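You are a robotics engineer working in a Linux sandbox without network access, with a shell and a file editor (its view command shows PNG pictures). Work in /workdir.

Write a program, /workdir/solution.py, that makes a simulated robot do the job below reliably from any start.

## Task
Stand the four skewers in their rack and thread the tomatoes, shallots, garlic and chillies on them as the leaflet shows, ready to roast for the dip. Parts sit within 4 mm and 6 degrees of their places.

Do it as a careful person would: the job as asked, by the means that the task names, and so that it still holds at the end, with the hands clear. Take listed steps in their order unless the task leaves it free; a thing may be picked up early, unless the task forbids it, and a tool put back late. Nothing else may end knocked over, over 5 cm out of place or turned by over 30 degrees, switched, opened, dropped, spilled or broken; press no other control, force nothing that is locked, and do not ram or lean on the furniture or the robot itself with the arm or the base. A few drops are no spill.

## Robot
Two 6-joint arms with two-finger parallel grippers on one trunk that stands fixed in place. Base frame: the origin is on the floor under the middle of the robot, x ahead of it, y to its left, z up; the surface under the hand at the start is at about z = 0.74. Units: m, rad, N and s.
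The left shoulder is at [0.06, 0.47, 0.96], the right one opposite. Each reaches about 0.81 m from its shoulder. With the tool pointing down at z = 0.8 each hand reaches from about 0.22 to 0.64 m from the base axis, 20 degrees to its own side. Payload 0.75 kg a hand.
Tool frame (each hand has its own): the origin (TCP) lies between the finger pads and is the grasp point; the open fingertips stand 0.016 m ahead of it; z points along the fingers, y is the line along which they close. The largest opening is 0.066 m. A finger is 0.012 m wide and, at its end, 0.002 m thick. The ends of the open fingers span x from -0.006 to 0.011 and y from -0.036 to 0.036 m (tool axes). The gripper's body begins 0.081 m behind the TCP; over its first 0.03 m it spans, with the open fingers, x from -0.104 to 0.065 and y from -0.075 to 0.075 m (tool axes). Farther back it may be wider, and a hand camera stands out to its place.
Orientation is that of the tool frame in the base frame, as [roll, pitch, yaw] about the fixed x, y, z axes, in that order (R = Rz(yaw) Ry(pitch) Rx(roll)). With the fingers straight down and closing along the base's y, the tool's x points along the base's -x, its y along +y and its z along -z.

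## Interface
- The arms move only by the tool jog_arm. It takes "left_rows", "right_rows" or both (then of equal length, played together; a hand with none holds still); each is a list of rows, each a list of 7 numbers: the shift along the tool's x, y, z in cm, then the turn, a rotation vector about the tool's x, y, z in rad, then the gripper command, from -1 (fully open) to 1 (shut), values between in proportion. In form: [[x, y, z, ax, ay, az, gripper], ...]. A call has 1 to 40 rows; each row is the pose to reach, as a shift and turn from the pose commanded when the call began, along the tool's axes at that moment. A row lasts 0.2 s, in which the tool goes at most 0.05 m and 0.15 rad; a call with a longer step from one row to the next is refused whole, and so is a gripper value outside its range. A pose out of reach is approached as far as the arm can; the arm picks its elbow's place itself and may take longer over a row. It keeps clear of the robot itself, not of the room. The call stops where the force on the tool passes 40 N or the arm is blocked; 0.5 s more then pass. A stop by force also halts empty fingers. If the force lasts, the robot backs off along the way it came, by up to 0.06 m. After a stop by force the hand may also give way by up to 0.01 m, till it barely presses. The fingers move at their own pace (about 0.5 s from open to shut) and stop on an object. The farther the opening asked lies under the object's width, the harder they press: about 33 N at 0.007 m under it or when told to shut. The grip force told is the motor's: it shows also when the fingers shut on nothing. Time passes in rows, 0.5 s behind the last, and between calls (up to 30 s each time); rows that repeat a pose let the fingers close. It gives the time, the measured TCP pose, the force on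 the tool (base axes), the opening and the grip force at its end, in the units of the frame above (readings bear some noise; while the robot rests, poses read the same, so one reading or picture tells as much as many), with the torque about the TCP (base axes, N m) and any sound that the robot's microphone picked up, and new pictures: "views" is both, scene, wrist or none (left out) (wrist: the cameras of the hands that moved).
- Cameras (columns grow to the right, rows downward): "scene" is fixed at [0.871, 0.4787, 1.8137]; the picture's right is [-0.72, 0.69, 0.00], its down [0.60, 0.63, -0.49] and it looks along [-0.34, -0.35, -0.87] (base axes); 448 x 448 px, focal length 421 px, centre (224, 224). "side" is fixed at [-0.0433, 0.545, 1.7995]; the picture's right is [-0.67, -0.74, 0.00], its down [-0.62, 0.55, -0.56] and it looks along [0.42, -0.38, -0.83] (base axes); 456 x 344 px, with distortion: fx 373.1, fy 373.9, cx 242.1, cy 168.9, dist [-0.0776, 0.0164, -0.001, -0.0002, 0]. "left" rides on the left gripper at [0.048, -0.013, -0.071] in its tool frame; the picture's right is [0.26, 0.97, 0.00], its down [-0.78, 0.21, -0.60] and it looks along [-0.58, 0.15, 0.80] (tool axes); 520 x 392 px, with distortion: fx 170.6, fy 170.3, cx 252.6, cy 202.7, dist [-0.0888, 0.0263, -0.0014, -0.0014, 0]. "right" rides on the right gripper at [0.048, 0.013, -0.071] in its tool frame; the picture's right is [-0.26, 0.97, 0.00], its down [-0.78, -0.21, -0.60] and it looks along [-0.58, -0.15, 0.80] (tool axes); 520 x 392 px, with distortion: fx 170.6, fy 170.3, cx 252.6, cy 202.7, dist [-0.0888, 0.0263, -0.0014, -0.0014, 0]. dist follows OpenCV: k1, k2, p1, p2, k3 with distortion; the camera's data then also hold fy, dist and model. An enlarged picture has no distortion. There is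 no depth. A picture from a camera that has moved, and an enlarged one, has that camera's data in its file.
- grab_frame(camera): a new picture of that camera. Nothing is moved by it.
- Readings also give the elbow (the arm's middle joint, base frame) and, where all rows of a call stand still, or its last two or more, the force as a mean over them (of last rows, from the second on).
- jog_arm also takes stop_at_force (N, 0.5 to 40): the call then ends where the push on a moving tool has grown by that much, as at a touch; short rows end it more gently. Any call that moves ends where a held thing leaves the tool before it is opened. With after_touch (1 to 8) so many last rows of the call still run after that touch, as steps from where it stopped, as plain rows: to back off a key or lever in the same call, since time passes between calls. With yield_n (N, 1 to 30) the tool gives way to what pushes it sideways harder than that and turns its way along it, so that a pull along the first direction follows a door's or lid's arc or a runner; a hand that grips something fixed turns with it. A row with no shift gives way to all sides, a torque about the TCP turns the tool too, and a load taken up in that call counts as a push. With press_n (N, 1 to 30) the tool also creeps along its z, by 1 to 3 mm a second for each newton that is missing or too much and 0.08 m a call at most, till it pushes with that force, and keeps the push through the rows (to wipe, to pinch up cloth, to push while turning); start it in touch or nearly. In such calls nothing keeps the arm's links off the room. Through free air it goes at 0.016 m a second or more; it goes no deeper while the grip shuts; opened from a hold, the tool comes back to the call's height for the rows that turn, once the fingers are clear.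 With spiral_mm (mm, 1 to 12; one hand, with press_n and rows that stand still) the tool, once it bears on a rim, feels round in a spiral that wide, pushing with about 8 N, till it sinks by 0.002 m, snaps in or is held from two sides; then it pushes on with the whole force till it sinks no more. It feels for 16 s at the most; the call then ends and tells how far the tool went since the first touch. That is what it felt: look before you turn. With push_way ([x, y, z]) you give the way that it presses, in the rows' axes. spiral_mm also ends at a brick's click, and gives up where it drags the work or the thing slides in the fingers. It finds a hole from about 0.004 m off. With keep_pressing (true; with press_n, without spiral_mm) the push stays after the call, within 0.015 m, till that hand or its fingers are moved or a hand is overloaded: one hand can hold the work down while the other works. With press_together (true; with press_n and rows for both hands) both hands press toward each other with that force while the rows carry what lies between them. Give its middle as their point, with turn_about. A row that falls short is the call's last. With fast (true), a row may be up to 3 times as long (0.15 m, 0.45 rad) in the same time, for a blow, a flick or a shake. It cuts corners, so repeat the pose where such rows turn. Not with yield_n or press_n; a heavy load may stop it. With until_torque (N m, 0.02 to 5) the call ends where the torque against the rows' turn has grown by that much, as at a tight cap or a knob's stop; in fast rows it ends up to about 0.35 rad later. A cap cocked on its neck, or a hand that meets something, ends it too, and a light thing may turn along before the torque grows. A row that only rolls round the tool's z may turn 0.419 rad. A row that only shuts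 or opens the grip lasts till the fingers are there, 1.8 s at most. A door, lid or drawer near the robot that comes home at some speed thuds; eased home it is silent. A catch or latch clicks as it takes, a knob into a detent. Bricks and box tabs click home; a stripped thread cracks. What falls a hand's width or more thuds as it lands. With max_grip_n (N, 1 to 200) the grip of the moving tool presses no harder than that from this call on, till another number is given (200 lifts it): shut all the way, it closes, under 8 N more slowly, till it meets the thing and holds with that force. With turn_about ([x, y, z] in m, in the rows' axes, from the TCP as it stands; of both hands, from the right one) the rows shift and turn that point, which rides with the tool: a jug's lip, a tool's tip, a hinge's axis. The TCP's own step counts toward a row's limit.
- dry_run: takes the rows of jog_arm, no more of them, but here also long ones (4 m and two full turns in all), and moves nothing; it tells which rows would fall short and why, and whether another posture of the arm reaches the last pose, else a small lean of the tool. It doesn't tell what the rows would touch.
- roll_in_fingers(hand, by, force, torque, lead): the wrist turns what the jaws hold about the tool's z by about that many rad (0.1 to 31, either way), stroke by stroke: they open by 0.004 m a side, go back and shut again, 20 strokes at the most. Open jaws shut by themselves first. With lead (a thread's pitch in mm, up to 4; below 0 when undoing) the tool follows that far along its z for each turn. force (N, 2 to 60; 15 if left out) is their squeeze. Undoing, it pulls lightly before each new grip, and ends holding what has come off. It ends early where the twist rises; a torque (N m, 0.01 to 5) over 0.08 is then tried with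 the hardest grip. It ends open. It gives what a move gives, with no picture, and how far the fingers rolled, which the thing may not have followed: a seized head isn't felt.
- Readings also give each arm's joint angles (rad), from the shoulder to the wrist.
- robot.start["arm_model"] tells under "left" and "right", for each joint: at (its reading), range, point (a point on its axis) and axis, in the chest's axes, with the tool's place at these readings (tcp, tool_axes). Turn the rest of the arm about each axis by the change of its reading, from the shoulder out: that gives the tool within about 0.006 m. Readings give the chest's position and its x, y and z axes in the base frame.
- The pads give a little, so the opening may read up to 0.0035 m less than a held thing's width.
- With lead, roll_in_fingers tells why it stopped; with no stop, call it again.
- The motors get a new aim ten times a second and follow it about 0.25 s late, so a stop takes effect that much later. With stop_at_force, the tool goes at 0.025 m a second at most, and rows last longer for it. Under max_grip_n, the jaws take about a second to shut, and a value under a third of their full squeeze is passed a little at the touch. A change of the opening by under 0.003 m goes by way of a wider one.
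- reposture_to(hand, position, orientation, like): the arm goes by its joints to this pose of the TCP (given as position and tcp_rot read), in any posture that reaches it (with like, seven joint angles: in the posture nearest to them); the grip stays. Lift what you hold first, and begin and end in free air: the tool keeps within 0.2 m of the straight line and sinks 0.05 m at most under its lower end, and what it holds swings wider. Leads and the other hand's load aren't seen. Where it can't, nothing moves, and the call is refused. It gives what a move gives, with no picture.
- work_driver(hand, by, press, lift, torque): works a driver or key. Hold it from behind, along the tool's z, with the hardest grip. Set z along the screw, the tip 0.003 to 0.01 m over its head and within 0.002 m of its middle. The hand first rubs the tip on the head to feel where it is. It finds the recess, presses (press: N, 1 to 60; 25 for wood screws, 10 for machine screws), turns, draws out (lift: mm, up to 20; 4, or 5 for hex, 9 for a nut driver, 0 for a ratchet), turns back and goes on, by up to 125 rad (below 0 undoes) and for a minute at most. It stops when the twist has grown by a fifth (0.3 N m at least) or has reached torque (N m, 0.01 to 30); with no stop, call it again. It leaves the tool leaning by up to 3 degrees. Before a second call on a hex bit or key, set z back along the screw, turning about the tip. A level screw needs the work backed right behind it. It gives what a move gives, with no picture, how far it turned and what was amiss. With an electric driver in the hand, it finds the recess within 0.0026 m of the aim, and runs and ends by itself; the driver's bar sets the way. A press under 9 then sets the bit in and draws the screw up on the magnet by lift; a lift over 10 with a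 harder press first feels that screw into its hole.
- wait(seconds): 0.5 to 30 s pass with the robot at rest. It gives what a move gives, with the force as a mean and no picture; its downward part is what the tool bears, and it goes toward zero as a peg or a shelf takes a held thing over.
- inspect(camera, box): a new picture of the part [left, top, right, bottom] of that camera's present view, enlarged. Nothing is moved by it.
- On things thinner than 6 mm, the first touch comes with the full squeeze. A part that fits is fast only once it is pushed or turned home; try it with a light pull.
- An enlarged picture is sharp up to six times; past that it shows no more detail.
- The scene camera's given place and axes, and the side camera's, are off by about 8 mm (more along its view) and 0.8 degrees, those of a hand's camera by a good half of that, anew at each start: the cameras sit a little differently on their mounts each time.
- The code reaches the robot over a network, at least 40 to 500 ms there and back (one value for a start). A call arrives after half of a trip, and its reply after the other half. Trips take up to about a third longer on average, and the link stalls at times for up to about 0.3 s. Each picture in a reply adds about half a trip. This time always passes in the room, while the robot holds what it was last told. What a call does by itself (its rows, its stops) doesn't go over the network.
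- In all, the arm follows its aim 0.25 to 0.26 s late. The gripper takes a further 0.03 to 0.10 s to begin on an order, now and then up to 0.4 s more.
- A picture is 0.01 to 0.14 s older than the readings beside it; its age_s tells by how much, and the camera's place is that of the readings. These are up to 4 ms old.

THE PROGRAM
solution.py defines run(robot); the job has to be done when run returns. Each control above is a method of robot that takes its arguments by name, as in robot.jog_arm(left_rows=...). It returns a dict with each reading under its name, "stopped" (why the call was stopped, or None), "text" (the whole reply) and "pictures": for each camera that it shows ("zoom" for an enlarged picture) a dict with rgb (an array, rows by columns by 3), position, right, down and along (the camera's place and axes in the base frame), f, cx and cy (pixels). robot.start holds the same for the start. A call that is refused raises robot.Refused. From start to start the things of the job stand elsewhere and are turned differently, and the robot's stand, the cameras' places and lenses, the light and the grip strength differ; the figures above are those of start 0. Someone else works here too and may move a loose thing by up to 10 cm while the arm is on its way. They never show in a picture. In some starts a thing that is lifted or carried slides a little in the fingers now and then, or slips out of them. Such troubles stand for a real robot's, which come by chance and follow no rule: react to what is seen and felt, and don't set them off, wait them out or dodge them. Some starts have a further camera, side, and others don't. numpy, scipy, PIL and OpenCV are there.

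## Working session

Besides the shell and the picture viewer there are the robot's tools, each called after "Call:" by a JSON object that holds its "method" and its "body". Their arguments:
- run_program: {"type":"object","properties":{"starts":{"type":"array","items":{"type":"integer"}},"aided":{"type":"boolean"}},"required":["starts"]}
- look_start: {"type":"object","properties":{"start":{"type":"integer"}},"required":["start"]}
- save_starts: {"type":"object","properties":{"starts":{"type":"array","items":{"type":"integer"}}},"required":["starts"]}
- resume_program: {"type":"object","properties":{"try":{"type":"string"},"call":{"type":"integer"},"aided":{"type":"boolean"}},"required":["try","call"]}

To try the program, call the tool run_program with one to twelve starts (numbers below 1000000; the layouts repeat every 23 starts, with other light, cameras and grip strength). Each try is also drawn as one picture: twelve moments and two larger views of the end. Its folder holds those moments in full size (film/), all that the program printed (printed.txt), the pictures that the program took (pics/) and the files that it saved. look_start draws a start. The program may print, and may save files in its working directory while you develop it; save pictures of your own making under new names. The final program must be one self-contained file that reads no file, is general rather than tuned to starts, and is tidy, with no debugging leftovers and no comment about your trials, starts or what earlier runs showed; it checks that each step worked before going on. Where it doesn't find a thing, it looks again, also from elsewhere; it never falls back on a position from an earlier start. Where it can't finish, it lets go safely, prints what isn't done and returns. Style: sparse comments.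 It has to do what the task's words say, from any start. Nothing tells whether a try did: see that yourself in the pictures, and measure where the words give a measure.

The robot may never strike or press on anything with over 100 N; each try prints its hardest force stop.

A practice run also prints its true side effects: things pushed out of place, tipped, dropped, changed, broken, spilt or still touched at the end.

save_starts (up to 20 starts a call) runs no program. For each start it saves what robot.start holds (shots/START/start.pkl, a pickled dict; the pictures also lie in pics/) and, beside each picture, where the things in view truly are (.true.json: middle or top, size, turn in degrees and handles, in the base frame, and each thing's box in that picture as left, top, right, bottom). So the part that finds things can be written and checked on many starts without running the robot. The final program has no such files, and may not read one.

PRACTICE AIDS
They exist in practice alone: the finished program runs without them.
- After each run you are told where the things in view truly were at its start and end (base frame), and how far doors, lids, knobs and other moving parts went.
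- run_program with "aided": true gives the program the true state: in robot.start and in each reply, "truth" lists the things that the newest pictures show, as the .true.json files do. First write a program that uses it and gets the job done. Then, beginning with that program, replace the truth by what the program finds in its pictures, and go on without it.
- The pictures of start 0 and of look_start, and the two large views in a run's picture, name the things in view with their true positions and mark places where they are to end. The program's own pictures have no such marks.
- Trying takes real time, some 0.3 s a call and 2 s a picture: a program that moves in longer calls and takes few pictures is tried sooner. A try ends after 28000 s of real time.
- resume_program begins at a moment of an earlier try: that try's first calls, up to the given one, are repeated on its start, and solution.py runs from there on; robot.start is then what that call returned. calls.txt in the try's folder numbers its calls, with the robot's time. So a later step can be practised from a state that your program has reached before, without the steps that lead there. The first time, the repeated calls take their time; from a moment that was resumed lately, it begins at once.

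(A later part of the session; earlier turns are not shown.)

```bash
cd /workdir && cat parts/60_scene.py parts/70_plan.py
```

```text
def moved(beads, pose):
    return np.c_[pose[0] + beads[:, :3] @ pose[1].T, beads[:, 3:]]


def upright(place):
    return Pose(place[0], rot(2, place[1]))


def rim(size, top, radius=0.004):
    x, y = size / 2 - radius
    xs, ys = (np.linspace(-k, k, int(k / 0.005)) for k in (x, y))
    return np.r_[lattice(xs, [-y, y], [top - radius], [radius]), lattice([-x, x], ys, [top - radius], [radius])]


RACK_BEADS = np.r_[rim(RACK_SIZE, RACK_RIM), lattice(SOCKETS[:, 0], [0], [0.012, 0.022], [0.015])]
TRAY_BEADS = rim(TRAY_SIZE, TRAY_RIM)
HOLDER_BEADS = np.r_[rim(HOLDER_SIZE, HOLDER_TOP, 0.006), rim(HOLDER_SIZE, HOLDER_TOP - 0.01, 0.006)]
LEAFLET_BEADS = moved(lattice([0.012], np.linspace(-0.205, 0.205, 17), np.linspace(0, 0.29, 12), [0.015]),
                      (np.zeros(3), rot(1, rad(25))))


def tip_heading(rack_yaw):
    """Where the tips are to point; the rack looks the same from both sides, so away from the robot."""
    return wrap(rack_yaw + TIP_ANGLE + rad(45), np.pi) - rad(45)


class Thing:
    def __init__(self, kind, point, axes):
        self.kind, self.pose = kind, Pose(point, axes)
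        self.socket = None
        self.lost = self.askew = self.tipped = False
        self.fetches = self.mendings = self.sought = 0
        self.size = 1.0

    @property
    def point(self):
        return self.pose.point

    def next_up(self):
        """The side that is to come up next, in its own frame; turning it over takes two goes."""
        return np.array([0.0, 1.0, 0.0]) if self.pose.axes[2, 2] < -0.5 else UP

    def hulls(self, pose=None):
        return [moved(hull, pose or self.pose) for hull in self.kind.hulls]


class Scene:
    """What is known to lie where."""

    def __init__(self, views):
        self.things = []
        self.rack = find_rack(views)
        self.leaflet = find_leaflet(views)
        self.find_fixtures(views)

    def find_fixtures(self, views):
        self.shift_rack(find_rack(views))
        self.board, self.tray = find_trays(views)
        corners = slab(*TRAY_SIZE, 0, 0)
        self.front = min(moved(corners, upright(tray))[:, 0].min() for tray in (self.board, self.tray))
        if sum(t.kind is SKEWER for t in self.mounted()) < len(SOCKETS):
            self.holder = find_holder(views, self.board)

    def shift_rack(self, place):
        """Notes the rack's new place; whatever stands on it goes with it."""
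        yaw = tip_heading(place.yaw) - TIP_ANGLE
        if self.mounted():
            yaw = self.rack.yaw + wrap(place.yaw - self.rack.yaw, np.pi)
        place = Place(np.r_[place.point[:2], np.clip(place.point[2], TABLE - 0.004, TABLE + 0.004)], yaw)
        motion = carry(upright(place), invert(upright(self.rack)))
        for thing in self.mounted():
            thing.pose = carry(motion, thing.pose)
        self.rack = place

    def mounted(self):
        return [t for t in self.things if t.socket is not None]

    def loose(self, *kinds):
        return [t for t in self.things if t.socket is None and t.kind in kinds]

    def over_trays(self, points):
        return np.minimum(beyond(self.board, TRAY_SIZE, points), beyond(self.tray, TRAY_SIZE, points))

    def floor(self, points):
        return TABLE + PLATE * (self.over_trays(points) < 0)

    def resting_height(self, kind, point):
        """The height of a vegetable's middle, unless it may lie on something."""
        gap = self.over_trays(point)
        near = min(beyond(self.rack, RACK_SIZE, point), beyond(self.holder, HOLDER_SIZE, point))
        clear = (gap > 0.012 or gap < -0.022) and near > 0.01
        return self.floor(point) + kind.half if clear else None

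    def sockets(self):
        return moved(SOCKETS + SEAT * UP, upright(self.rack))

    def stack(self, socket):
        return sorted((t for t in self.things if t.socket == socket), key=lambda t: t.point[2])

    def obstacles(self, ignore=(), rack=True):
        fixed = [(TRAY_BEADS, self.board), (TRAY_BEADS, self.tray), (HOLDER_BEADS, self.holder),
                 (LEAFLET_BEADS, self.leaflet)] + [(RACK_BEADS, self.rack)] * rack
        return np.concatenate([moved(beads, upright(place)) for beads, place in fixed]
                              + [moved(t.kind.beads, t.pose) for t in self.things if t not in ignore])


def box(xs, ys, zs):
    return lattice(xs, ys, zs) / 1000


def faces(points):
    return np.unique(ConvexHull(points).equations.round(6), axis=0).astype(np.float32)


PALM = [box((-30, 30), (-75, 75), (-125, -81)), box((-104, 0), (-24, 24), (-140, -83)),
        box((30, 67), (-36, 36), (-115, -62)), box((-48, 48), (-48, 48), (-235, -110))]
STAND_CORNER, MAST_RADIUS = np.array([0.176, 0.823]), 0.11
PALM_FACES = [faces(piece) for piece in PALM]
FINGER_FACES = [faces(BLADE + [0, 0, 0.001]), faces(KNUCKLE)]


def clearance(arm, pose, opening, beads, load=None):
    """Least gap between the beads and the hand, its forearm and its load, for each of many poses."""
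    points, axes = pose
    opening = np.broadcast_to(opening, len(points))
    gaps = np.empty(len(points))
    q = arm.joints(points, axes)
    for k in range(0, len(points), 200):
        p, a = points[k:k + 200], axes[k:k + 200]
        wrist = p - HAND * a[..., 2]
        back = -(rot(2, q[k:k + 200, 0]) @ rot(1, q[k:k + 200, 1] + q[k:k + 200, 2]))[..., 2]
        corners = p[:, None] + np.concatenate(PALM) @ a.transpose(0, 2, 1)
        stand = corners[..., ::2] - STAND_CORNER
        low = np.min([corners[..., 2].min(-1) - TABLE - PLATE, norm(wrist[:, :2]) - MAST_RADIUS,
                      (norm(np.maximum(stand, 0)) + np.minimum(stand.max(-1), 0)).min(-1) - 0.015], 0)
        i, j = np.nonzero(norm(beads[:, :3] - p[:, None]) < 0.11 + 2 * np.clip(beads[:, 2] - p[:, 2:] + 0.04, 0, 0.15))
        local = np.einsum('ki,kij->kj', beads[j, :3] - p[i], a[i]).astype(np.float32)
        side = np.c_[local[:, 0], np.abs(local[:, 1]) - opening[k + i] / 2, local[:, 2]]
        gap = np.min([(side @ f[:, :3].T + f[:, 3]).max(-1, initial=-1) for f in FINGER_FACES]
                     + [(local @ f[:, :3].T + f[:, 3]).max(-1, initial=-1) for f in PALM_FACES], 0)
        offset = beads[j, :3] - wrist[i]
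        along = np.clip((offset * back[i]).sum(-1), 0, FOREARM)
        gap = np.minimum(gap, norm(offset - along[:, None] * back[i]) - 0.04)
        if load is not None:
            gap = np.minimum(gap, (norm(local[:, None] - load[:, :3]) - load[:, 3]).min(-1, initial=1))
        np.minimum.at(low, i, gap - beads[j, 3])
        gaps[k:k + 200] = low
    return gaps


AZIMUTHS, TILTS = rad(np.arange(0, 360, 10)), rad([-12, 0, 10, 20, 28, 35, 42, 50])
AZIMUTH, TILT = lattice(AZIMUTHS, TILTS).T
HOVER, LEAN = 0.045, rad(25)
Grips = namedtuple('Grips', 'pose width cost nudge')
Goal = namedtuple('Goal', 'point yaw lift skewer')


def grips_of(thing):
    """Tool poses in a thing's own frame, the width that each grips, how poor a grip it is,
    and whether it is only fit to nudge the thing into line with the fingers."""
    kind = thing.kind
    axes = tool_axes(AZIMUTH, TILT)
    depth = min(kind.half - 0.0025, 0.009) / (np.cos(TILT) + np.abs(np.sin(TILT)))
    pad = np.c_[0.003 + np.sign(TILT) * np.maximum(0.006 - depth, 0), 0 * depth, 0.016 - depth]
    point = kind.grip * UP - (axes @ pad[..., None])[..., 0]
    along, across = kind.points @ heading(AZIMUTH).T, kind.points @ heading(AZIMUTH + np.pi / 2).T
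    width = 2 * (np.abs(across) * (np.abs(along) < 0.013)).max(0)
    askew = np.abs(wrap(AZIMUTH, np.pi))
    cost = np.where(kind.pointed & (askew > rad(55)), np.inf, kind.fussy * np.sin(2 * askew) ** 2)
    if kind is SKEWER:
        cost += 0.6 * (TILT / rad(40)) ** 2 + 4 * ramp(TILT, rad(20), 0)
    else:
        cost += 1.5 * (TILT / rad(40)) ** 2 + 3 * ramp(TILT, rad(36), rad(50))
    grips = Grips(Pose(point, axes), width, cost, kind.pointed & (askew > rad(15)))
    return leaning_grips(thing, grips) if thing.tipped else grips


def leaning_grips(thing, grips):
    """Grips on a tipped vegetable, leaning towards the side that is to come up."""
    own, side = thing.pose.axes, thing.next_up()
    towards = np.cross(UP, own @ side)
    along = np.arctan2(own[1, 0], own[0, 0])
    frame = expm(unit(towards) * min(np.arccos(own[2] @ side), LEAN)) @ rot(2, along)
    point, axes = carry((np.zeros(3), frame), grips.pose)
    corners = lattice([-0.003, 0.009], [-1, 1], [0.016]) * np.c_[0 * TILT + 1, grips.width / 2 + 0.006, 0 * TILT + 1][:, None]
    sunk = (thing.kind.points @ own[2]).min() - point[:, 2] - (corners * axes[:, None, 2]).sum(-1).min(-1)
    point = point + axes[..., 2] * (np.maximum(sunk, 0) / np.minimum(axes[:, 2, 2], -0.3))[:, None]
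    pose = carry((np.zeros(3), own.T), (point, axes))
    cost = 0.5 * grips.cost + 3 * np.arccos(np.clip(-pose.axes[..., 2] @ side, -1, 1)) + 300 * np.maximum(sunk, 0)
    return grips._replace(pose=pose, cost=cost)


def pick_from(pose, index):
    return Pose(pose[0][index], pose[1][index])


def effort(arm, pose, lift, opening, beads):
    """How hard it is to come down to each of these tool poses from that much higher."""
    spare = np.minimum(arm.spare(*pose), arm.spare(*lifted(pose, lift)))
    cost = np.where(spare > 0.15, 4 * ramp(spare, 1, 0.15) ** 2, np.inf)
    near = np.flatnonzero(spare > 0.15)
    pose, opening = pick_from(pose, near), np.broadcast_to(opening, len(spare))[near]
    gap = np.min([clearance(arm, lifted(pose, height), opening, beads) + 0.1 * height
                  for height in np.linspace(0, np.max(lift), int(np.max(lift) / 0.04) + 1)], 0)
    cost[near] += 2 * (np.maximum(0.012 - gap, 0) / 0.012) ** 2 + 15 * ramp(gap, 0.002, -0.002)
    for posture in arm.shunned:
        cost[near] += 2 * np.exp(-(norm(arm.joints(*pose) - posture) / 0.35) ** 2)
    return cost


def pick_effort(scene, arm, thing):
    """The effort of each grip on a thing where it is, and the opening to come down with."""
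    grips = grips_of(thing)
    beads = scene.obstacles([thing] + (scene.stack(thing.socket) if thing.socket is not None else []))
    pose = carry(thing.pose, grips.pose)
    margins = np.array([0.018, 0.008])[int(thing.tipped):]
    costs = [effort(arm, pose, HOVER, grips.width + margin, beads) + 0.008 / margin for margin in margins]
    return np.min(costs, 0) + grips.cost, grips.width + margins[np.argmin(costs, 0)]


def goal_yaws(kind, goal):
    return AZIMUTHS if not kind.period else goal.yaw + np.arange(0, 6, kind.period)


def shortfall(goal, pose):
    """How far above its goal a vegetable has to be let go for the skewer's tip to clear the palm."""
    if goal.skewer is None:
        return np.zeros(pose.point.shape[:-1])
    tip = goal.skewer.point + SKEWER.length * UP
    return np.maximum(((pose.point - tip) * pose.axes[..., 2]).sum(-1) - 0.074, 0) / -pose.axes[..., 2, 2]


def goal_effort(scene, arm, thing, goal, pose, width):
    beads = scene.obstacles([thing] + (scene.stack(goal.skewer.socket) if goal.skewer else []))
    short = shortfall(goal, pose)
    return effort(arm, lifted(pose, short), goal.lift - short, width + 0.012, beads) + 50 * short


def put_effort(scene, arm, thing, goal):
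    """The effort of bringing a thing to its goal with each grip."""
    grips = grips_of(thing)
    pose = carry(Pose(goal.point, rot(2, goal.yaw)), grips.pose)
    cost = goal_effort(scene, arm, thing, goal, pose, grips.width).reshape(len(AZIMUTHS), -1)
    turns = np.round((goal_yaws(thing.kind, goal) - goal.yaw) / AZIMUTHS[1]).astype(int)
    return np.min([np.roll(cost, -turn, 0) for turn in turns], 0).ravel()


def free_places(scene, arms, thing, keep_off=(), enough=0.04):
    """Places with room for a vegetable, those first that both arms reach."""
    kind, beads = thing.kind, scene.obstacles([thing])
    points = lattice(np.arange(scene.front + 0.02, 0.6, 0.02), np.arange(-0.3, 0.45, 0.02), [0.0])
    room = (norm(points[:, None, :2] - beads[:, :2]) - beads[:, 3]).min(-1) - kind.reach
    room = np.minimum(room, points[:, 0] - scene.front + 0.02)
    for place in [scene.rack, *keep_off]:
        room = np.minimum(room, beyond(place, RACK_SIZE, points) - kind.reach - 0.01)
    far = np.max([norm((points - arm.base)[:, :2]) for arm in arms], 0)
    chosen = []
    for k in np.argsort(far - np.minimum(room / enough, 1) * enough ** 2 / 0.04):
        if room[k] > 0.012 and len(chosen) < 24 and all(norm(points[k] - p) > 0.035 for p in chosen):
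            chosen.append(points[k])
    if not chosen:
        raise Trouble('no free place to lay a %s down' % kind.name)
    return chosen + scene.floor(np.array(chosen))[:, None] * UP


class Stops:
    """Free places to lay a vegetable down on its way, and the effort of each grip at each heading there."""

    def __init__(self, scene, arms, thing, keep_off=()):
        grips, beads = grips_of(thing), scene.obstacles([thing])
        self.points = free_places(scene, arms, thing, keep_off) + thing.kind.half * UP
        self.costs = {}
        for arm in arms:
            cost = np.array([effort(arm, Pose(point + grips.pose.point, grips.pose.axes), HOVER,
                                    grips.width.min() + 0.02, beads) for point in self.points])
            cost = cost.reshape(len(cost), len(AZIMUTHS), -1)
            turned = np.stack([np.roll(cost, -turn, 1) for turn in range(len(AZIMUTHS))], 1)
            self.costs[arm] = turned.reshape(len(cost), len(AZIMUTHS), -1)


def onward(scene, arms, thing, goal, stops):
    """For each stop and heading, the effort of taking the thing up again and to its goal."""
    grips = grips_of(thing)
    extra = np.where(grips.nudge, np.inf, grips.cost)
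    if goal is None:
        return np.minimum((stops.costs[arms[0]] + extra).min(-1), 5)
    return np.min([(stops.costs[arm] + extra + put_effort(scene, arm, thing, goal)).min(-1) for arm in arms], 0)


def choose_grip(scene, arms, thing, goal, keep_off=()):
    """The arm, grip and opening to take a thing with, and whether it goes straight to its goal."""
    picks = {arm: pick_effort(scene, arm, thing) for arm in arms}
    nudge = grips_of(thing).nudge
    firm = {arm: np.where(nudge, np.inf, picks[arm][0]) for arm in arms}
    options = [(np.where(nudge & (thing.socket is None), picks[arm][0] + 7, np.inf), arm, False) for arm in arms]
    if thing.tipped:
        options += [(firm[arm], arm, False) for arm in arms]
    elif goal:
        options += [(firm[arm] + put_effort(scene, arm, thing, goal), arm, True) for arm in arms]
    if thing.kind is not SKEWER and not thing.tipped and min(cost.min() for cost, _, _ in options) > 5:
        stops = Stops(scene, arms, thing, keep_off)
        rest = onward(scene, arms, thing, goal, stops)[..., None]
        for arm in arms:
            options.append((firm[arm] + (stops.costs[arm] + rest).min((0, 1)) + 4, arm, False))
    cost, arm, direct = min(options, key=lambda option: option[0].min())
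    if not np.isfinite(cost.min()):
        raise Trouble('no way to bring a %s to its place' % thing.kind.name)
    return arm, cost.argmin(), picks[arm][1][cost.argmin()], direct, cost.min()


def choose_stop(scene, arms, arm, goal, keep_off=()):
    """Where to lay down what the arm holds."""
    thing = arm.load
    stops = Stops(scene, arms, thing, keep_off)
    rest = onward(scene, arms, thing, goal, stops)
    places = Pose(np.repeat(stops.points, len(AZIMUTHS), 0), np.tile(rot(2, AZIMUTHS), (len(stops.points), 1, 1)))
    cost = effort(arm, carry(places, invert(arm.hold)), HOVER, arm.width + 0.016, scene.obstacles([thing]))
    best = np.argmin(cost + np.minimum(rest, 100).ravel())
    if not np.isfinite(cost[best]):
        raise Trouble('no place in reach to lay a %s down' % thing.kind.name)
    return Goal(places.point[best], yaw_of(places.axes[best]), HOVER, None)


def choose_righting(scene, arms, arm, side, keep_off=()):
    """The tool pose that lays the load down in the open with that side as far up as may be."""
    thing = arm.load
    tilt, lean = rad(lattice(np.arange(-35, 46, 5), np.arange(-48, 49, 6))).T
    own = tool_axes(0.0, tilt, lean) @ arm.hold.axes
    miss = np.arccos(np.clip(own[:, 2] @ side, -1, 1))
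    cost = 12 * miss + 2 * (tilt ** 2 + lean ** 2) + 8 * thing.kind.pointed * np.abs(own[:, 2, 0])
    best = np.argsort(cost)[[0, 1, 2, 4, 8, 16, 32]]
    places = free_places(scene, arms, thing, keep_off, 0.08)[::2]
    k, azimuth, place = lattice(best, np.arange(0, len(AZIMUTHS), 2), np.arange(len(places))).T
    axes = rot(2, AZIMUTHS[azimuth]) @ own[k]
    points = places[place] - (axes[:, 2] @ thing.kind.points.T).min(-1)[:, None] * UP
    poses = carry((points, axes), invert(arm.hold))
    cost = cost[k] + 0.1 * place + effort(arm, poses, HOVER, arm.width + 0.02, scene.obstacles([thing]))
    if not np.isfinite(cost.min()):
        raise Trouble('no place in reach to set a %s upright' % thing.kind.name)
    note('  righting', np.degrees([tilt, lean, miss])[:, k[cost.argmin()]], points[cost.argmin()], cost.min())  # dev
    return pick_from(poses, cost.argmin())


def rack_efforts(scene, arms, points, yaws):
    """How awkward the sockets of racks at these places are for threading (left) and for skewers (right)."""
    sockets = points[:, None] * [1, 1, 0] + SOCKETS[:, :1] * heading(yaws)[:, None]
    left, right = arms
    outward = np.arctan2(*(sockets - right.base)[..., 1::-1].transpose(2, 0, 1))
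    along = (yaws + TIP_ANGLE if scene.mounted() else tip_heading(yaws))[:, None] + 0 * outward
    total = 0
    for arm, azimuth, tilts, heights in ((left, along, (0, 10, 20, 28, 35), (0.87, 0.945)),
                                         (right, outward, (20, 28, 35, 42, 50), (0.825, 0.875))):
        costs = []
        for tilt in tilts:
            axes = tool_axes(azimuth, rad(tilt))
            spare = np.min([arm.spare(sockets + z * UP, axes) for z in heights], 0)
            beyond_reach = np.maximum(norm(sockets + heights[1] * UP - HAND * axes[..., 2] - arm.base) - 0.6, 0)
            costs.append(8 * ramp(spare, 1.1, 0.3) ** 2 + 150 * beyond_reach + 1.2 * ((tilt - tilts[0]) / 30) ** 2)
        total = total + np.min(costs, 0).sum(-1)
    return total


Drag = namedtuple('Drag', 'cost arm grip way blocking')


def dragged(rack, arms, shifts, steps=10):
    """The ways of a rack drawn by points that far along it; it trails like a cart."""
    grips = rack.point + arms[:, None] * heading(rack.yaw)
    yaws = [np.full(len(arms), rack.yaw)]
    for _ in range(steps):
        across = (shifts * heading(yaws[-1] + np.pi / 2)).sum(-1) / steps
        yaws.append(yaws[-1] + across * arms / (arms ** 2 + 0.08 ** 2))
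    yaws = np.array(yaws).T
    grips = grips[:, None] + shifts[:, None] * np.linspace(0, 1, steps + 1)[:, None]
    return grips - arms[:, None, None] * heading(yaws), yaws


def rack_grip(scene, arms, along, way):
    """The best grip on that socket for drawing the rack that way."""
    axes = tool_axes(AZIMUTH, TILT)
    grips = Pose([along, 0, SOCKET_TOP - 0.008] - axes @ [0.003, 0, 0.008], axes)
    beads = scene.obstacles([t for t in scene.loose(*KINDS) if beyond(way[0], RACK_SIZE, t.point) > 0.06]
                            + scene.mounted(), rack=False)
    aboard = [moved(t.kind.beads, t.pose) for t in scene.mounted()]
    ends = [carry(upright(place), grips) for place in way[::5]]
    pull = unit(ends[-1].point - ends[0].point)
    cost = (TILT / rad(40)) ** 2 + 1.5 * (1 - (ends[1].axes[..., 1] * pull).sum(-1) ** 2)
    costs = [cost + np.max([effort(arm, end, HOVER, 0.05, np.concatenate([beads] + aboard * (end is ends[0])))
                            for end in ends], 0) for arm in arms]
    side, index = np.unravel_index(np.argmin(costs), np.shape(costs))
    return costs[side][index], arms[side], pick_from(grips, index)


def choose_drag(scene, arms):
    """The drag that best brings the rack into both arms' reach, or None if it stands well."""
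    rack = scene.rack
    along, x, y = lattice(SOCKETS[:, 0], *[np.arange(-0.18, 0.181, 0.015)] * 2).T
    points, yaws = dragged(rack, along, np.c_[x, y, 0 * x])
    edge = rim(RACK_SIZE, 0, 0)[::4, :3]
    outlines = points[:, ::2, None] + edge @ rot(2, -yaws[:, ::2])
    room = np.minimum(scene.over_trays(outlines), outlines[..., 0] - scene.front + 0.03).min(-1)
    free = np.flatnonzero(room[:, 1:].min(-1) > min(room[0, 0] - 0.001, 0.012))
    costs = rack_efforts(scene, arms, points[free, -1], yaws[free, -1]) + 8 * np.hypot(x, y)[free] + 3
    loose = scene.loose(*KINDS)
    spots = np.array([t.point for t in loose]).reshape(-1, 3)
    local = ((spots - points[free, :, None]) @ rot(2, yaws[free]))
    hit = outside(local, RACK_SIZE).min(1) < np.array([t.kind.reach + 0.008 for t in loose])
    costs += 1.5 * hit.sum(-1)
    as_is = rack_efforts(scene, arms, rack.point[None], np.array([rack.yaw]))[0]
    best = Drag(as_is - 6 * bool(scene.mounted()), None, None, None, None)
    for k in np.argsort(costs)[:60]:
        if costs[k] < best.cost:
            way = [Place(*place) for place in zip(points[free[k]], yaws[free[k]])]
            cost, arm, grip = rack_grip(scene, arms, along[free[k]], way)
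            if costs[k] + cost < best.cost:
                best = Drag(costs[k] + cost, arm, grip, way, [t for t, h in zip(loose, hit[k]) if h])
    note('  drag cost', best.cost)  # dev
    return best if best.arm else None


def vantage(scene, arm, point, height, near, insistence, sights):
    """A tool pose at that height that views a point along one of the sights, not far from the joint angles near."""
    axes = tool_axes(*lattice(AZIMUTHS, rad([-45, -32, -20, -10, 0, 15, 30, 45])).T)
    eye, sight = axes @ arm.eye()[0], axes @ unit(np.array([-0.14, 0, 1]))
    pose = Pose(point - eye - sight * (point[2] - height - eye[:, 2:]) / sight[:, 2:], axes)
    cost = (effort(arm, pose, 0, WIDEST, scene.obstacles([arm.load]))
            + insistence * (1 - (sight @ np.transpose(sights)).max(-1)) + 0.5 * norm(arm.joints(*pose) - near))
    if not np.isfinite(cost.min()):
        raise Trouble('a place is out of sight of the %s hand' % arm.side)
    return pick_from(pose, cost.argmin())


def asides(arm, pose):
    """Two poses in reach beside this one, from which the load does not hide what is under it."""
    ahead = np.arctan2(-pose.axes[0, 1], pose.axes[1, 1])
    points = pose.point + 0.035 * heading(ahead + rad(np.arange(-90, 91, 30))) + 0.004 * UP
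    spare = arm.spare(points, pose.axes)
    good = np.flatnonzero(spare >= min(arm.spare(*pose) - 0.15, 0.85, np.sort(spare)[-3]))
    return [Pose(points[k], pose.axes) for k in good[[0, -1]]]


def raised(arm, pose, height, spare=1):
    """The pose taken up to that height, and drawn in as far as the arm's reach asks."""
    point = pose.point + max(height - pose.point[2], 0) * UP
    inward = unit((arm.base - point + HAND * pose.axes[:, 2]) * [1, 1, 0])
    points = point + np.arange(0, 0.15, 0.005)[:, None] * inward
    spare = np.minimum(arm.spare(points, pose.axes), min(arm.spare(*pose), spare) - 1e-6)
    return Pose(points[spare.argmax()], pose.axes)


def route(scene, arm, goal, opening):
    """A clear joint path: up, across and down."""
    start = arm.pose()
    beads = scene.obstacles([arm.load])
    load = moved(arm.load.kind.beads, arm.hold) if arm.load else None
    best = -np.inf, None
    for height in (0, 0.85, 0.9, 0.95, 0.99, 1.03, 1.08):
        up, down = (arm.line(*raised(arm, end, height), start=end) for end in (start, goal))
        a, b = up[-1], down[-1]
        across = np.linspace(a, b, int(max(np.abs(b - a) / [0.06, 0.06, 0.06, 0.12, 0.12, 0.12])) + 2)
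        path = np.clip(np.r_[up[1:], across, down[-2::-1]], JOINT_MIN, JOINT_MAX)
        poses = arm.pose(np.r_[[arm.q], path])
        gaps = clearance(arm, poses, opening, beads, load)
        wanted = np.min([gaps[k] + 0.25 * norm(poses.point - poses.point[k]) for k in (0, -1)], 0)
        dip = poses.point[:, 2].min() - min(start.point[2], goal.point[2], 0.85) + 0.005
        margin = min((gaps - np.minimum(wanted, 0.025)).min() + 0.002, dip)
        if margin > best[0]:
            best = margin, path
        if margin > 0:
            break
    return best[1]
```

```bash
cd /workdir && sed -n 1,400p parts/80_job.py
```

```text
# x, y, z, azimuth, tilt, lean
SURVEY = {
    'left': [(0.33, 0.42, 1.05, 0, 5, 0), (0.28, 0.54, 0.99, 10, -15, 0), (0.42, 0.55, 0.98, 25, 15, 15),
             (0.66, 0.62, 0.97, 20, 20, 0), (0.68, 0.45, 0.97, -10, 25, 0), (0.56, 0.47, 0.97, -20, 5, -15),
             (0.58, 0.30, 0.99, 20, 0, 0), (0.46, 0.30, 0.90, -75, 20, 0), (0.36, 0.28, 0.92, 40, 25, -10),
             (0.30, 0.16, 1.0, -10, -5, 20), (0.40, 0.06, 1.0, -60, 0, 0), (0.55, 0.12, 1.02, -25, 25, -15),
             (0.47, 0.17, 0.97, 70, 0, -15), (0.30, 0.03, 1.05, -100, 15, 0), (0.36, 0.2, 1.1, -30, 10, 0)],
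    'right': [(0.33, -0.42, 1.05, 0, 5, 0), (0.28, -0.34, 0.99, 0, -15, 0), (0.42, -0.55, 1.0, 30, 15, -15),
              (0.66, -0.40, 1.01, -10, 25, 0), (0.56, -0.42, 1.02, 20, 5, 15), (0.56, -0.25, 1.03, 70, 10, 0),
              (0.36, -0.28, 1.0, -10, 15, 15), (0.30, -0.16, 1.0, 10, -5, -20), (0.40, -0.06, 1.0, 70, 0, 0),
              (0.52, -0.05, 1.02, 45, 30, 15), (0.33, 0.04, 0.97, 100, 20, 0), (0.41, 0.09, 1.0, 60, 35, -10),
              (0.28, 0.0, 0.93, 20, 15, 20), (0.36, -0.1, 1.1, 40, 15, 0)]}


Errand = namedtuple('Errand', 'socket limit keep_off side')
UPRIGHT = np.cos(rad(7))
MOST_STEPS, MOST_MISHAPS, MOST_FETCHES = 250, 25, 14


def survey_pose(x, y, z, *angles):
    return Pose(np.array([x, y, z]), tool_axes(*rad(angles)))


def parking(arm):
    return Pose(np.array([0.25, arm.base[1], 1.08]), tool_axes(0.0, 0.0))


def tip_of(skewer):
    return skewer.point + SKEWER.length * skewer.pose.axes[:, 2]


def turn_between(first, second):
    return norm(logm(first.T @ second))


class Cook:
    """The two arms, and what they can see and do."""

    def __init__(self, robot):
        self.arms = [Arm(robot, side) for side in ('left', 'right')]
        self.scene = self.active = None
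        self.safe_height = 0.0
        self.rack_seen = self.scene_seen = True

    # Moving about

    def travel(self, arm, pose, opening=None):
        if self.active not in (None, arm):
            self.park(self.active)
        self.active, self.safe_height = arm, pose.point[2]
        if opening is not None:
            arm.opening = min(opening, WIDEST)
        if self.scene:
            arm.follow(route(self.scene, arm, pose, max(arm.opening, arm.width)))
        else:
            arm.follow(np.linspace(arm.q, arm.joints(*pose), 4)[1:])

    def park(self, arm):
        self.travel(arm, parking(arm))
        self.active = None

    def rise(self, arm):
        arm.move(*raised(arm, arm.pose(), max(self.safe_height, arm.pose().point[2] + 0.005), 0.15), step=0.015)

    def release(self, arm):
        arm.holds(None, None)
        arm.set_opening(arm.width + 0.014)
        self.rise(arm)

    def look_from_above(self, arm, point, height, near=None, insistence=8, sights=(-UP,)):
        pose = vantage(self.scene, arm, point, height, arm.joints(*near) if near else arm.q, insistence, sights)
        self.travel(arm, pose, None if arm.load else WIDEST)

    # Taking stock

    def tour(self, arm, lowest, shift):
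        views, close = [], []
        for k, pose in enumerate(SURVEY[arm.side]):
            pose = survey_pose(*pose)
            self.travel(arm, raised(arm, Pose(pose.point + shift, pose.axes), lowest), None if arm.load else WIDEST)
            views.append(arm.look())
            if k % 4 == 0 and not self.scene:
                close.append(arm.look(carry(arm.pose(), (FINGERTIP, np.eye(3))).point, 0.08))
        return views, close

    def survey(self, shift):
        """Calibrates the arms and finds everything."""
        for arm in self.arms:
            arm.resync()
        self.park(self.arms[1])
        views, tips = {}, {}
        for arm in self.arms:
            views[arm], close = self.tour(arm, 0, shift)
            arm.white, tips[arm] = grey_point(views[arm]), fingertips(close)
        groups = calibrate(self.arms, views, tips)
        places = adjust(self.arms, groups, tips)
        views = sum(views.values(), [])
        scene = Scene(views)
        adjust(self.arms, groups, tips, [scene.resting_height(g[0].kind, p) for g, p in zip(groups, places)])
        for view in views:
            view.place()
        self.scene = scene
        self.take_stock(views)
        note('survey', len(groups), [len(t) for t in tips.values()])  # dev
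        LOG.append(('cal', [a.errors.copy() for a in self.arms], [(t.kind.name, t.pose) for t in scene.things], scene.rack))  # dev

    def take_stock(self, views=None):
        """Finds the rack and all loose things afresh."""
        scene = self.scene
        shift = 0.025 * heading(self.arms[0].reply['clock'])
        views = views or [view for arm in self.arms for view in self.tour(arm, 0.98, shift)[0]]
        scene.find_fixtures(views)
        scene.things = scene.mounted() + [arm.load for arm in self.arms if arm.load]
        seen = [s for view in views for s in self.strays(view, KINDS)]
        found = []
        for group in cluster(seen, np.array([ground(s) for s in seen]), 0.015, 1):
            point = np.median([ground(s) for s in group[:4]], 0)
            result = fit_piece([s.view for s in group[:4]], group[0].kind, point, None, [0.003] * 3 + [0.01] * 3)
            found.append((result.score * min(len(group), 4), Thing(group[0].kind, *result[:2])))
        for slot in moved(SLOTS, upright(scene.holder)) + PLATE * UP:
            near = sorted(views, key=lambda view: norm(view.point - slot))[:4]
            result = fit(near, SKEWER.parts[:2], slot, np.eye(3), [0.003, 0.003, 0.001, 0.01, 0.01, 1e-4])
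            note('  slot', result.scores)  # dev
            found.append((result.scores[1], Thing(SKEWER, *result[:2])))
        for evidence, thing in sorted(found, key=lambda pair: -pair[0]):
            wanted = sum(t.kind is thing.kind for t in scene.things) < len(SOCKETS)
            if wanted and evidence > 0.55 and all(norm(t.point - thing.point) > 0.014 for t in scene.things):
                scene.things.append(thing)
        self.rack_seen = self.scene_seen = True
        note('stock', [len(scene.loose(k)) for k in (SKEWER, *KINDS)], np.array(sorted(e for e, _ in found)))  # dev

    def strays(self, view, kinds, sought=None):
        """Sightings that no known thing accounts for."""
        known = [t for t in self.scene.things if not t.lost and t is not sought and t.kind is not SKEWER]
        return [s for s in sightings(view, kinds)
                if all(norm(np.cross((t.point - view.point) @ view.axes, s.ray))
                       > t.kind.reach * (0.7 if t.socket is None else 1.2)
                       for t in known if t.kind.colour is s.kind.colour or t.socket is not None)]

    def nearest_arm(self, point):
        return min(self.arms, key=lambda arm: norm(arm.base - point) - 0.1 * (arm is self.active) + bool(arm.load))

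    def search(self, thing):
        """Looks round the place where a thing was last."""
        if thing.socket is not None and thing.sought < 2:
            thing.sought += 1
            self.search_rack()
            return self.review(self.active, thing.socket)
        self.scene_seen, thing.socket = False, None
        if thing.kind is SKEWER:
            return
        last = thing.point * [1, 1, 0] + TABLE * UP
        arm = self.nearest_arm(last)
        for height in (0.96, 1.04):
            self.look_from_above(arm, last, height)
            seen = [ground(s) for s in self.strays(arm.look(), [thing.kind])]
            if seen:
                thing.pose = Pose(min(seen, key=lambda point: norm(point - last)), np.eye(3))
                thing.lost, thing.tipped, self.scene_seen = False, False, True
                note('found', thing.kind.name, thing.point)  # dev
                return

    def search_rack(self):
        self.scene_seen = False
        arm = self.active or self.nearest_arm(self.scene.rack.point)
        views = []
        for end in self.scene.sockets()[[0, -1]]:
            self.look_from_above(arm, end, 1.01, insistence=3)
            views.append(arm.look())
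        best = self.fit_rack(views, self.scene.rack)
        if best.score < 0.7:
            point, yaw = find_rack(views)
            best = max((self.fit_rack(views, Place(point + shift * heading(yaw), yaw))
                        for shift in np.arange(-3, 4) * 0.015), key=lambda f: f.score)
        self.scene.shift_rack(Place(best.point, yaw_of(best.axes)))
        self.spot_rack(views)
        self.rack_seen = self.scene_seen = True

    # Measuring

    def masked(self, view, hulls):
        arm = view.arm
        return view.without(hulls + (arm.load.hulls(carry(view.tool, arm.hold)) if arm.load else []))

    def fit_rack(self, views, place):
        scene = self.scene
        motion = carry(upright(place), invert(upright(scene.rack)))
        aboard = [hull for t in scene.mounted() for hull in t.hulls(carry(motion, t.pose))]
        views = [self.masked(view, aboard) for view in views]
        result = fit(views, [RACK_PLATE], *upright(place), [0.005, 0.005, 0.0007, 0.002, 0.002, 0.05])
        return fit(views, [RACK_PLATE] + RACK_RINGS, *result[:2], [0.002, 0.002, 0.001, 0.004, 0.004, 0.007], 4)

    def spot_rack(self, views):
        """Measures the rack; it has to be about where it was."""
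        result = self.fit_rack(views, self.scene.rack)
        trace('rack', result, upright(self.scene.rack))  # dev
        if result.score < 0.43 or result.count < 30:
            self.rack_seen = False
            raise Trouble('the rack is not where it was')
        self.scene.shift_rack(Place(result.point, yaw_of(result.axes)))

    def rack_view(self, arm, socket):
        return arm.look((self.scene.sockets()[socket] + self.scene.rack.point) / 2, 0.26)

    def check_rack(self, arm, socket, near):
        """Measures the rack from a safe height, on the way to a pose."""
        self.look_from_above(arm, self.scene.sockets()[socket], 1.0 if arm.load else 0.97, near, 0)
        self.spot_rack([self.rack_view(arm, socket)])

    def fit_loose(self, views, thing, point):
        kind = thing.kind
        height = thing.socket is None and self.scene.resting_height(kind, point)
        loose = [0.0007, 0.01, 0.01] if height else [0.002, 0.1, 0.1]
        point = np.r_[point[:2], height or point[2]]
        result = fit_piece(views, kind, point, None, [0.003, 0.003, *loose, 1e-4, 0.015])
        return fit(views, kind.parts, *result[:2], [0.001, 0.001, *loose, 0.1 if kind.period else 1e-4, 0.015])

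    def spot(self, arm, thing):
        """Measures a loose vegetable from above and, if it does not seem to stand upright, from the side too."""
        kind, view = thing.kind, self.close_up(arm, thing)
        result = self.fit_loose([view], thing, thing.point)
        near = [ground(s) for s in self.strays(view, [kind], thing)]
        if result.score < 0.8:
            result = max([result] + [self.fit_loose([view], thing, point) for point in near], key=lambda f: f.score)
        if result.scores[0] < 0.8 or result.scores[1] < 0.7 or result.axes[2, 2] < UPRIGHT:
            point = min(near, key=lambda point: norm(point - result.point), default=result.point)
            if near or result.score > 0.45:
                around = yaw_of(result.axes) + rad([90, 270] if kind.pointed else np.arange(0, 360, 30))
                self.look_from_above(arm, point, point[2] + 0.06, None, 20, unit(heading(around) - UP))
                views = [view, arm.look(point, 2 * kind.reach + 0.04)]
                tipped = fit_tipped(views, kind, point)
                result = fit(views, kind.parts, *result[:2], [0.001] * 3 + [0.01, 0.01, 0.05, 0.01])
                trace('tipped ' + kind.name, tipped, result)  # dev
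                result = tipped if tipped.score > result.score + 0.02 else result
        thing.tipped = result.axes[2, 2] < UPRIGHT
        turn = yaw_of(result.axes) - yaw_of(thing.pose.axes)
        turn = 0 if thing.tipped else wrap(turn, kind.period or 1e-9) - turn
        self.accept(thing, result._replace(axes=result.axes @ rot(2, turn)))

    def still_there(self, arm, thing):
        return fit([self.close_up(arm, thing)], thing.kind.parts, *thing.pose, [0.0015] * 3 + [0.01] * 3).score > 0.85

    def respot(self, view, thing):
        """Measures a thing again just before it is gripped, as this posture has it."""
        if thing.kind is SKEWER:
            sigma = [0.003, 0.003, 0.001, 0.02, 0.02, 1e-4]
        else:
            sigma = [0.0015, 0.0015, 0.001, 0.005, 0.005, 0.02 if thing.kind.pointed else 1e-4, 0.015]
        self.accept(thing, fit([view], thing.kind.parts, *thing.pose, sigma, 4))

    def accept(self, thing, result):
        trace('spot ' + thing.kind.name, result, thing.pose)  # dev
        if result.score < 0.65 or result.count < 25:
            thing.lost = True
            raise Trouble('a %s is not where it was' % thing.kind.name)
        thing.pose = Pose(*result[:2])
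        audit(thing)  # dev

    def close_up(self, arm, thing):
        if thing.kind is SKEWER:
            return arm.look(thing.point + 0.07 * UP, 0.17)
        return arm.look(thing.point, 2 * thing.kind.reach + 0.04)

    def spot_grasp(self, arm):
        """Measures the load while it still rests, when its height tells how far it is from the camera."""
        thing, kind = arm.load, arm.load.kind
        views = [self.close_up(arm, thing)]
        sigma = [0.0012, 0.0012, 0.0005, 0.04, 0.04, 0.08 if kind.pointed else 1e-4, 0.025]
        turns = [0, -wrap(np.arctan2(*arm.hold.axes[1, :2]), np.pi)][:1 + kind.pointed]
        result = max((fit(views, kind.held(arm.hold), thing.point, thing.pose.axes @ rot(2, turn), sigma)
                      for turn in turns), key=lambda f: f.score)
        trace('grasp ' + kind.name, result, thing.pose)  # dev
        if result.score < 0.7:
            arm.holds(None, None)
            raise Trouble('the %s moved as it was gripped' % kind.name)
        thing.size = result.size
        arm.holds(thing, carry(invert(arm.pose()), result[:2]))
        audit(thing)  # dev

    def spot_load(self, arm):
        """Measures how the load sits in the fingers; returns how far that has changed."""
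        thing, kind, hold = arm.load, arm.load.kind, arm.hold
        if kind is SKEWER:
            view = arm.look(thing.point + 0.04 * UP, 0.13)
            sigma = [0.001, 0.001, 0.001, 0.02, 0.07, 1e-4, 0.005]
        else:
            view = self.close_up(arm, thing)
            sigma = [0.001, 0.0007, 0.001, 0.04, 0.07, 0.04, 0.006]
        views, parts = [view.in_tool()], kind.held(hold)
        result = fit(views, parts, *hold, sigma, 3, kind.grip * UP, thing.size)
        for widen in (3, 6):
            if result.score < 0.85 or min(result.scores[:3]) < 0.65:
                wide = fit(views, parts, *hold, np.multiply(sigma, [widen, 1, widen, 2, widen, 2, 1]), 5,
                           kind.grip * UP, thing.size)
                result = wide if wide.score > result.score + 0.05 else result
        if not kind.pointed:
            result = result._replace(axes=result.axes @ rot(2, -logm(hold.axes.T @ result.axes)[2]))
        trace('load ' + kind.name, result, hold)  # dev
        if result.score < 0.68 or result.count < 15:
            return np.inf
        arm.holds(thing, Pose(*result[:2]))
        audit(thing)  # dev
        return norm(result.point - hold.point) + 0.015 * turn_between(result.axes, hold.axes)

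    def guard_shift(self, arm):
        """How far the guard of a held skewer has moved; its handle may be hidden."""
        view = arm.look(arm.load.point + SKEWER.guard * UP, 0.08).in_tool()
        result = fit([view], SKEWER.parts[1:2], *arm.hold, [0.0015] * 3 + [0.01] * 3)
        trace('load guard skewer', result, arm.hold)  # dev
        return norm(result.point - arm.hold.point) if result.score > 0.45 else np.inf

    def check_pierced(self, arm, skewer):
        """Checks that the skewer comes out of the load's hole."""
        piece = arm.load
        top, end = piece.kind.half, tip_of(skewer)[2] - piece.point[2]
        shaft = Part(np.r_[cylinder(0.002, top, end - 0.0103), circle(0.0003, end)], None, 50)
        view = arm.look(piece.point + min(end, top + 0.03) / 2 * UP, 0.07)
        result = fit([view], [shaft], piece.point, np.eye(3), [0.0008, 0.0008, 0.002, 0.03, 0.03, 1e-4], 4, top * UP)
        trace('pierced skewer', result, (piece.point, np.eye(3)))  # dev
        if result.score < 0.3 and result.count > 10:
            raise Trouble('the skewer did not go through the ' + piece.kind.name)

    def spot_skewer(self, views, socket):
        """Measures the bare part of a skewer in the rack; returns where its foot is."""
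        skewer, *pieces = self.scene.stack(socket)
        views = [self.masked(view, [hull for piece in pieces for hull in piece.hulls()]) for view in views]
        parts, foot = SKEWER.parts[2 if pieces else 1:], self.scene.sockets()[socket]
        result = fit(views, parts, foot, np.eye(3), [0.002, 0.002, 0.0012, 0.01, 0.01, 1e-4], 4)
        leaning = fit(views, parts, foot, np.eye(3), [0.002, 0.002, 0.0012, 0.045, 0.045, 1e-4], 5)
        result = leaning if leaning.score > result.score + 0.05 else result
        trace('skewer', result, (foot, np.eye(3)))  # dev
        if result.score < 0.6 or result.count < 10:
            self.rack_seen = False
            raise Trouble('a skewer is not seen in its socket')
        skewer.pose = Pose(*result[:2])
        audit(skewer)  # dev
        return tip_of(skewer) - SKEWER.length * UP if result.axes[2, 2] > np.cos(rad(1.5)) else skewer.point

    def review(self, arm, socket):
        """Checks that the topmost thing of a socket sits as the leaflet shows."""
        *below, top = self.scene.stack(socket)
        kind = top.kind
        middle = top.point + 0.1 * UP * (kind is SKEWER)
        self.look_from_above(arm, middle, 0.95, insistence=8 if below else 0)
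        views = [arm.look(middle, 2 * kind.reach + 0.04 if below else 0.16)]
        self.spot_rack([self.rack_view(arm, socket)])
        top.lost = True
        if not below:
            self.spot_skewer(views, socket)
            top.lost = False
            return
        goal = self.goal(kind, socket)
        yaw = goal.yaw + wrap(yaw_of(top.pose.axes) - goal.yaw, kind.period or 2 * np.pi)
        sigma = [0.002, 0.002, 0.0012, 0.02, 0.02, 0.1 if kind.period else 1e-4, 0.015]
        result = fit(views, kind.parts, goal.point, rot(2, yaw), sigma)
        if result.score < 0.8:
            wide = fit_piece(views, kind, goal.point, None, [0.005, 0.005, 0.002, 0.04, 0.04, 1e-4, 0.015])
            result = max(result, fit(views, kind.parts, *wide[:2], sigma), key=lambda f: f.score)
        trace('on ' + kind.name, result, upright((goal.point, yaw)))  # dev
        if result.score < 0.55:
            raise Trouble('a %s is not on its skewer' % kind.name)
        top.pose, top.lost = Pose(*result[:2]), False
        audit(top)  # dev
        turn = wrap(yaw_of(result.axes) - goal.yaw, kind.period or 1e-9)
        top.askew = norm(result.point - goal.point) > 0.0033 or abs(turn) > rad(3.5)
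        note('  review', kind.name, (result.point - goal.point) * 1000, np.degrees(turn), top.askew)  # dev

    # Handling

    def goal(self, kind, socket, foot=None):
        foot = self.scene.sockets()[socket] if foot is None else foot
        if kind is SKEWER:
            return Goal(foot, 0.0, HOVER, None)
        below = SKEWER.guard + sum(2 * other.half for other in KINDS[:KINDS.index(kind)])
        return Goal(foot + (below + kind.half) * UP, self.scene.rack.yaw + TIP_ANGLE,
                    SKEWER.length + 0.014 - below, self.scene.stack(socket)[0])

    def approach(self, arm, thing, grip, opening):
        """Brings the open hand over a thing and measures it; False if it lies otherwise than planned."""
        planned, tipped = thing.pose, thing.tipped
        lift = HOVER if thing.socket is None else self.goal(thing.kind, thing.socket).lift
        if thing.socket is not None:
            self.check_rack(arm, thing.socket, lifted(carry(planned, grip), lift))
        elif thing.kind is not SKEWER:
            self.look_from_above(arm, thing.point, thing.point[2] + 0.07, lifted(carry(planned, grip), lift))
            if not thing.tipped or not self.still_there(arm, thing):
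                self.spot(arm, thing)
        if (norm(thing.point - planned.point) > 0.006 or turn_between(thing.pose.axes, planned.axes) > rad(10)
                or thing.tipped != tipped):
            return False
        self.travel(arm, lifted(carry(thing.pose, grip), lift), opening + 0.02)
        self.respot(self.close_up(arm, thing), thing)
        return True

    def take(self, arm, thing, index, opening):
        """Grips a thing and lifts it, or nudges it into line; True if it is held."""
        kind, grips = thing.kind, grips_of(thing)
        grip = pick_from(grips.pose, index)
```

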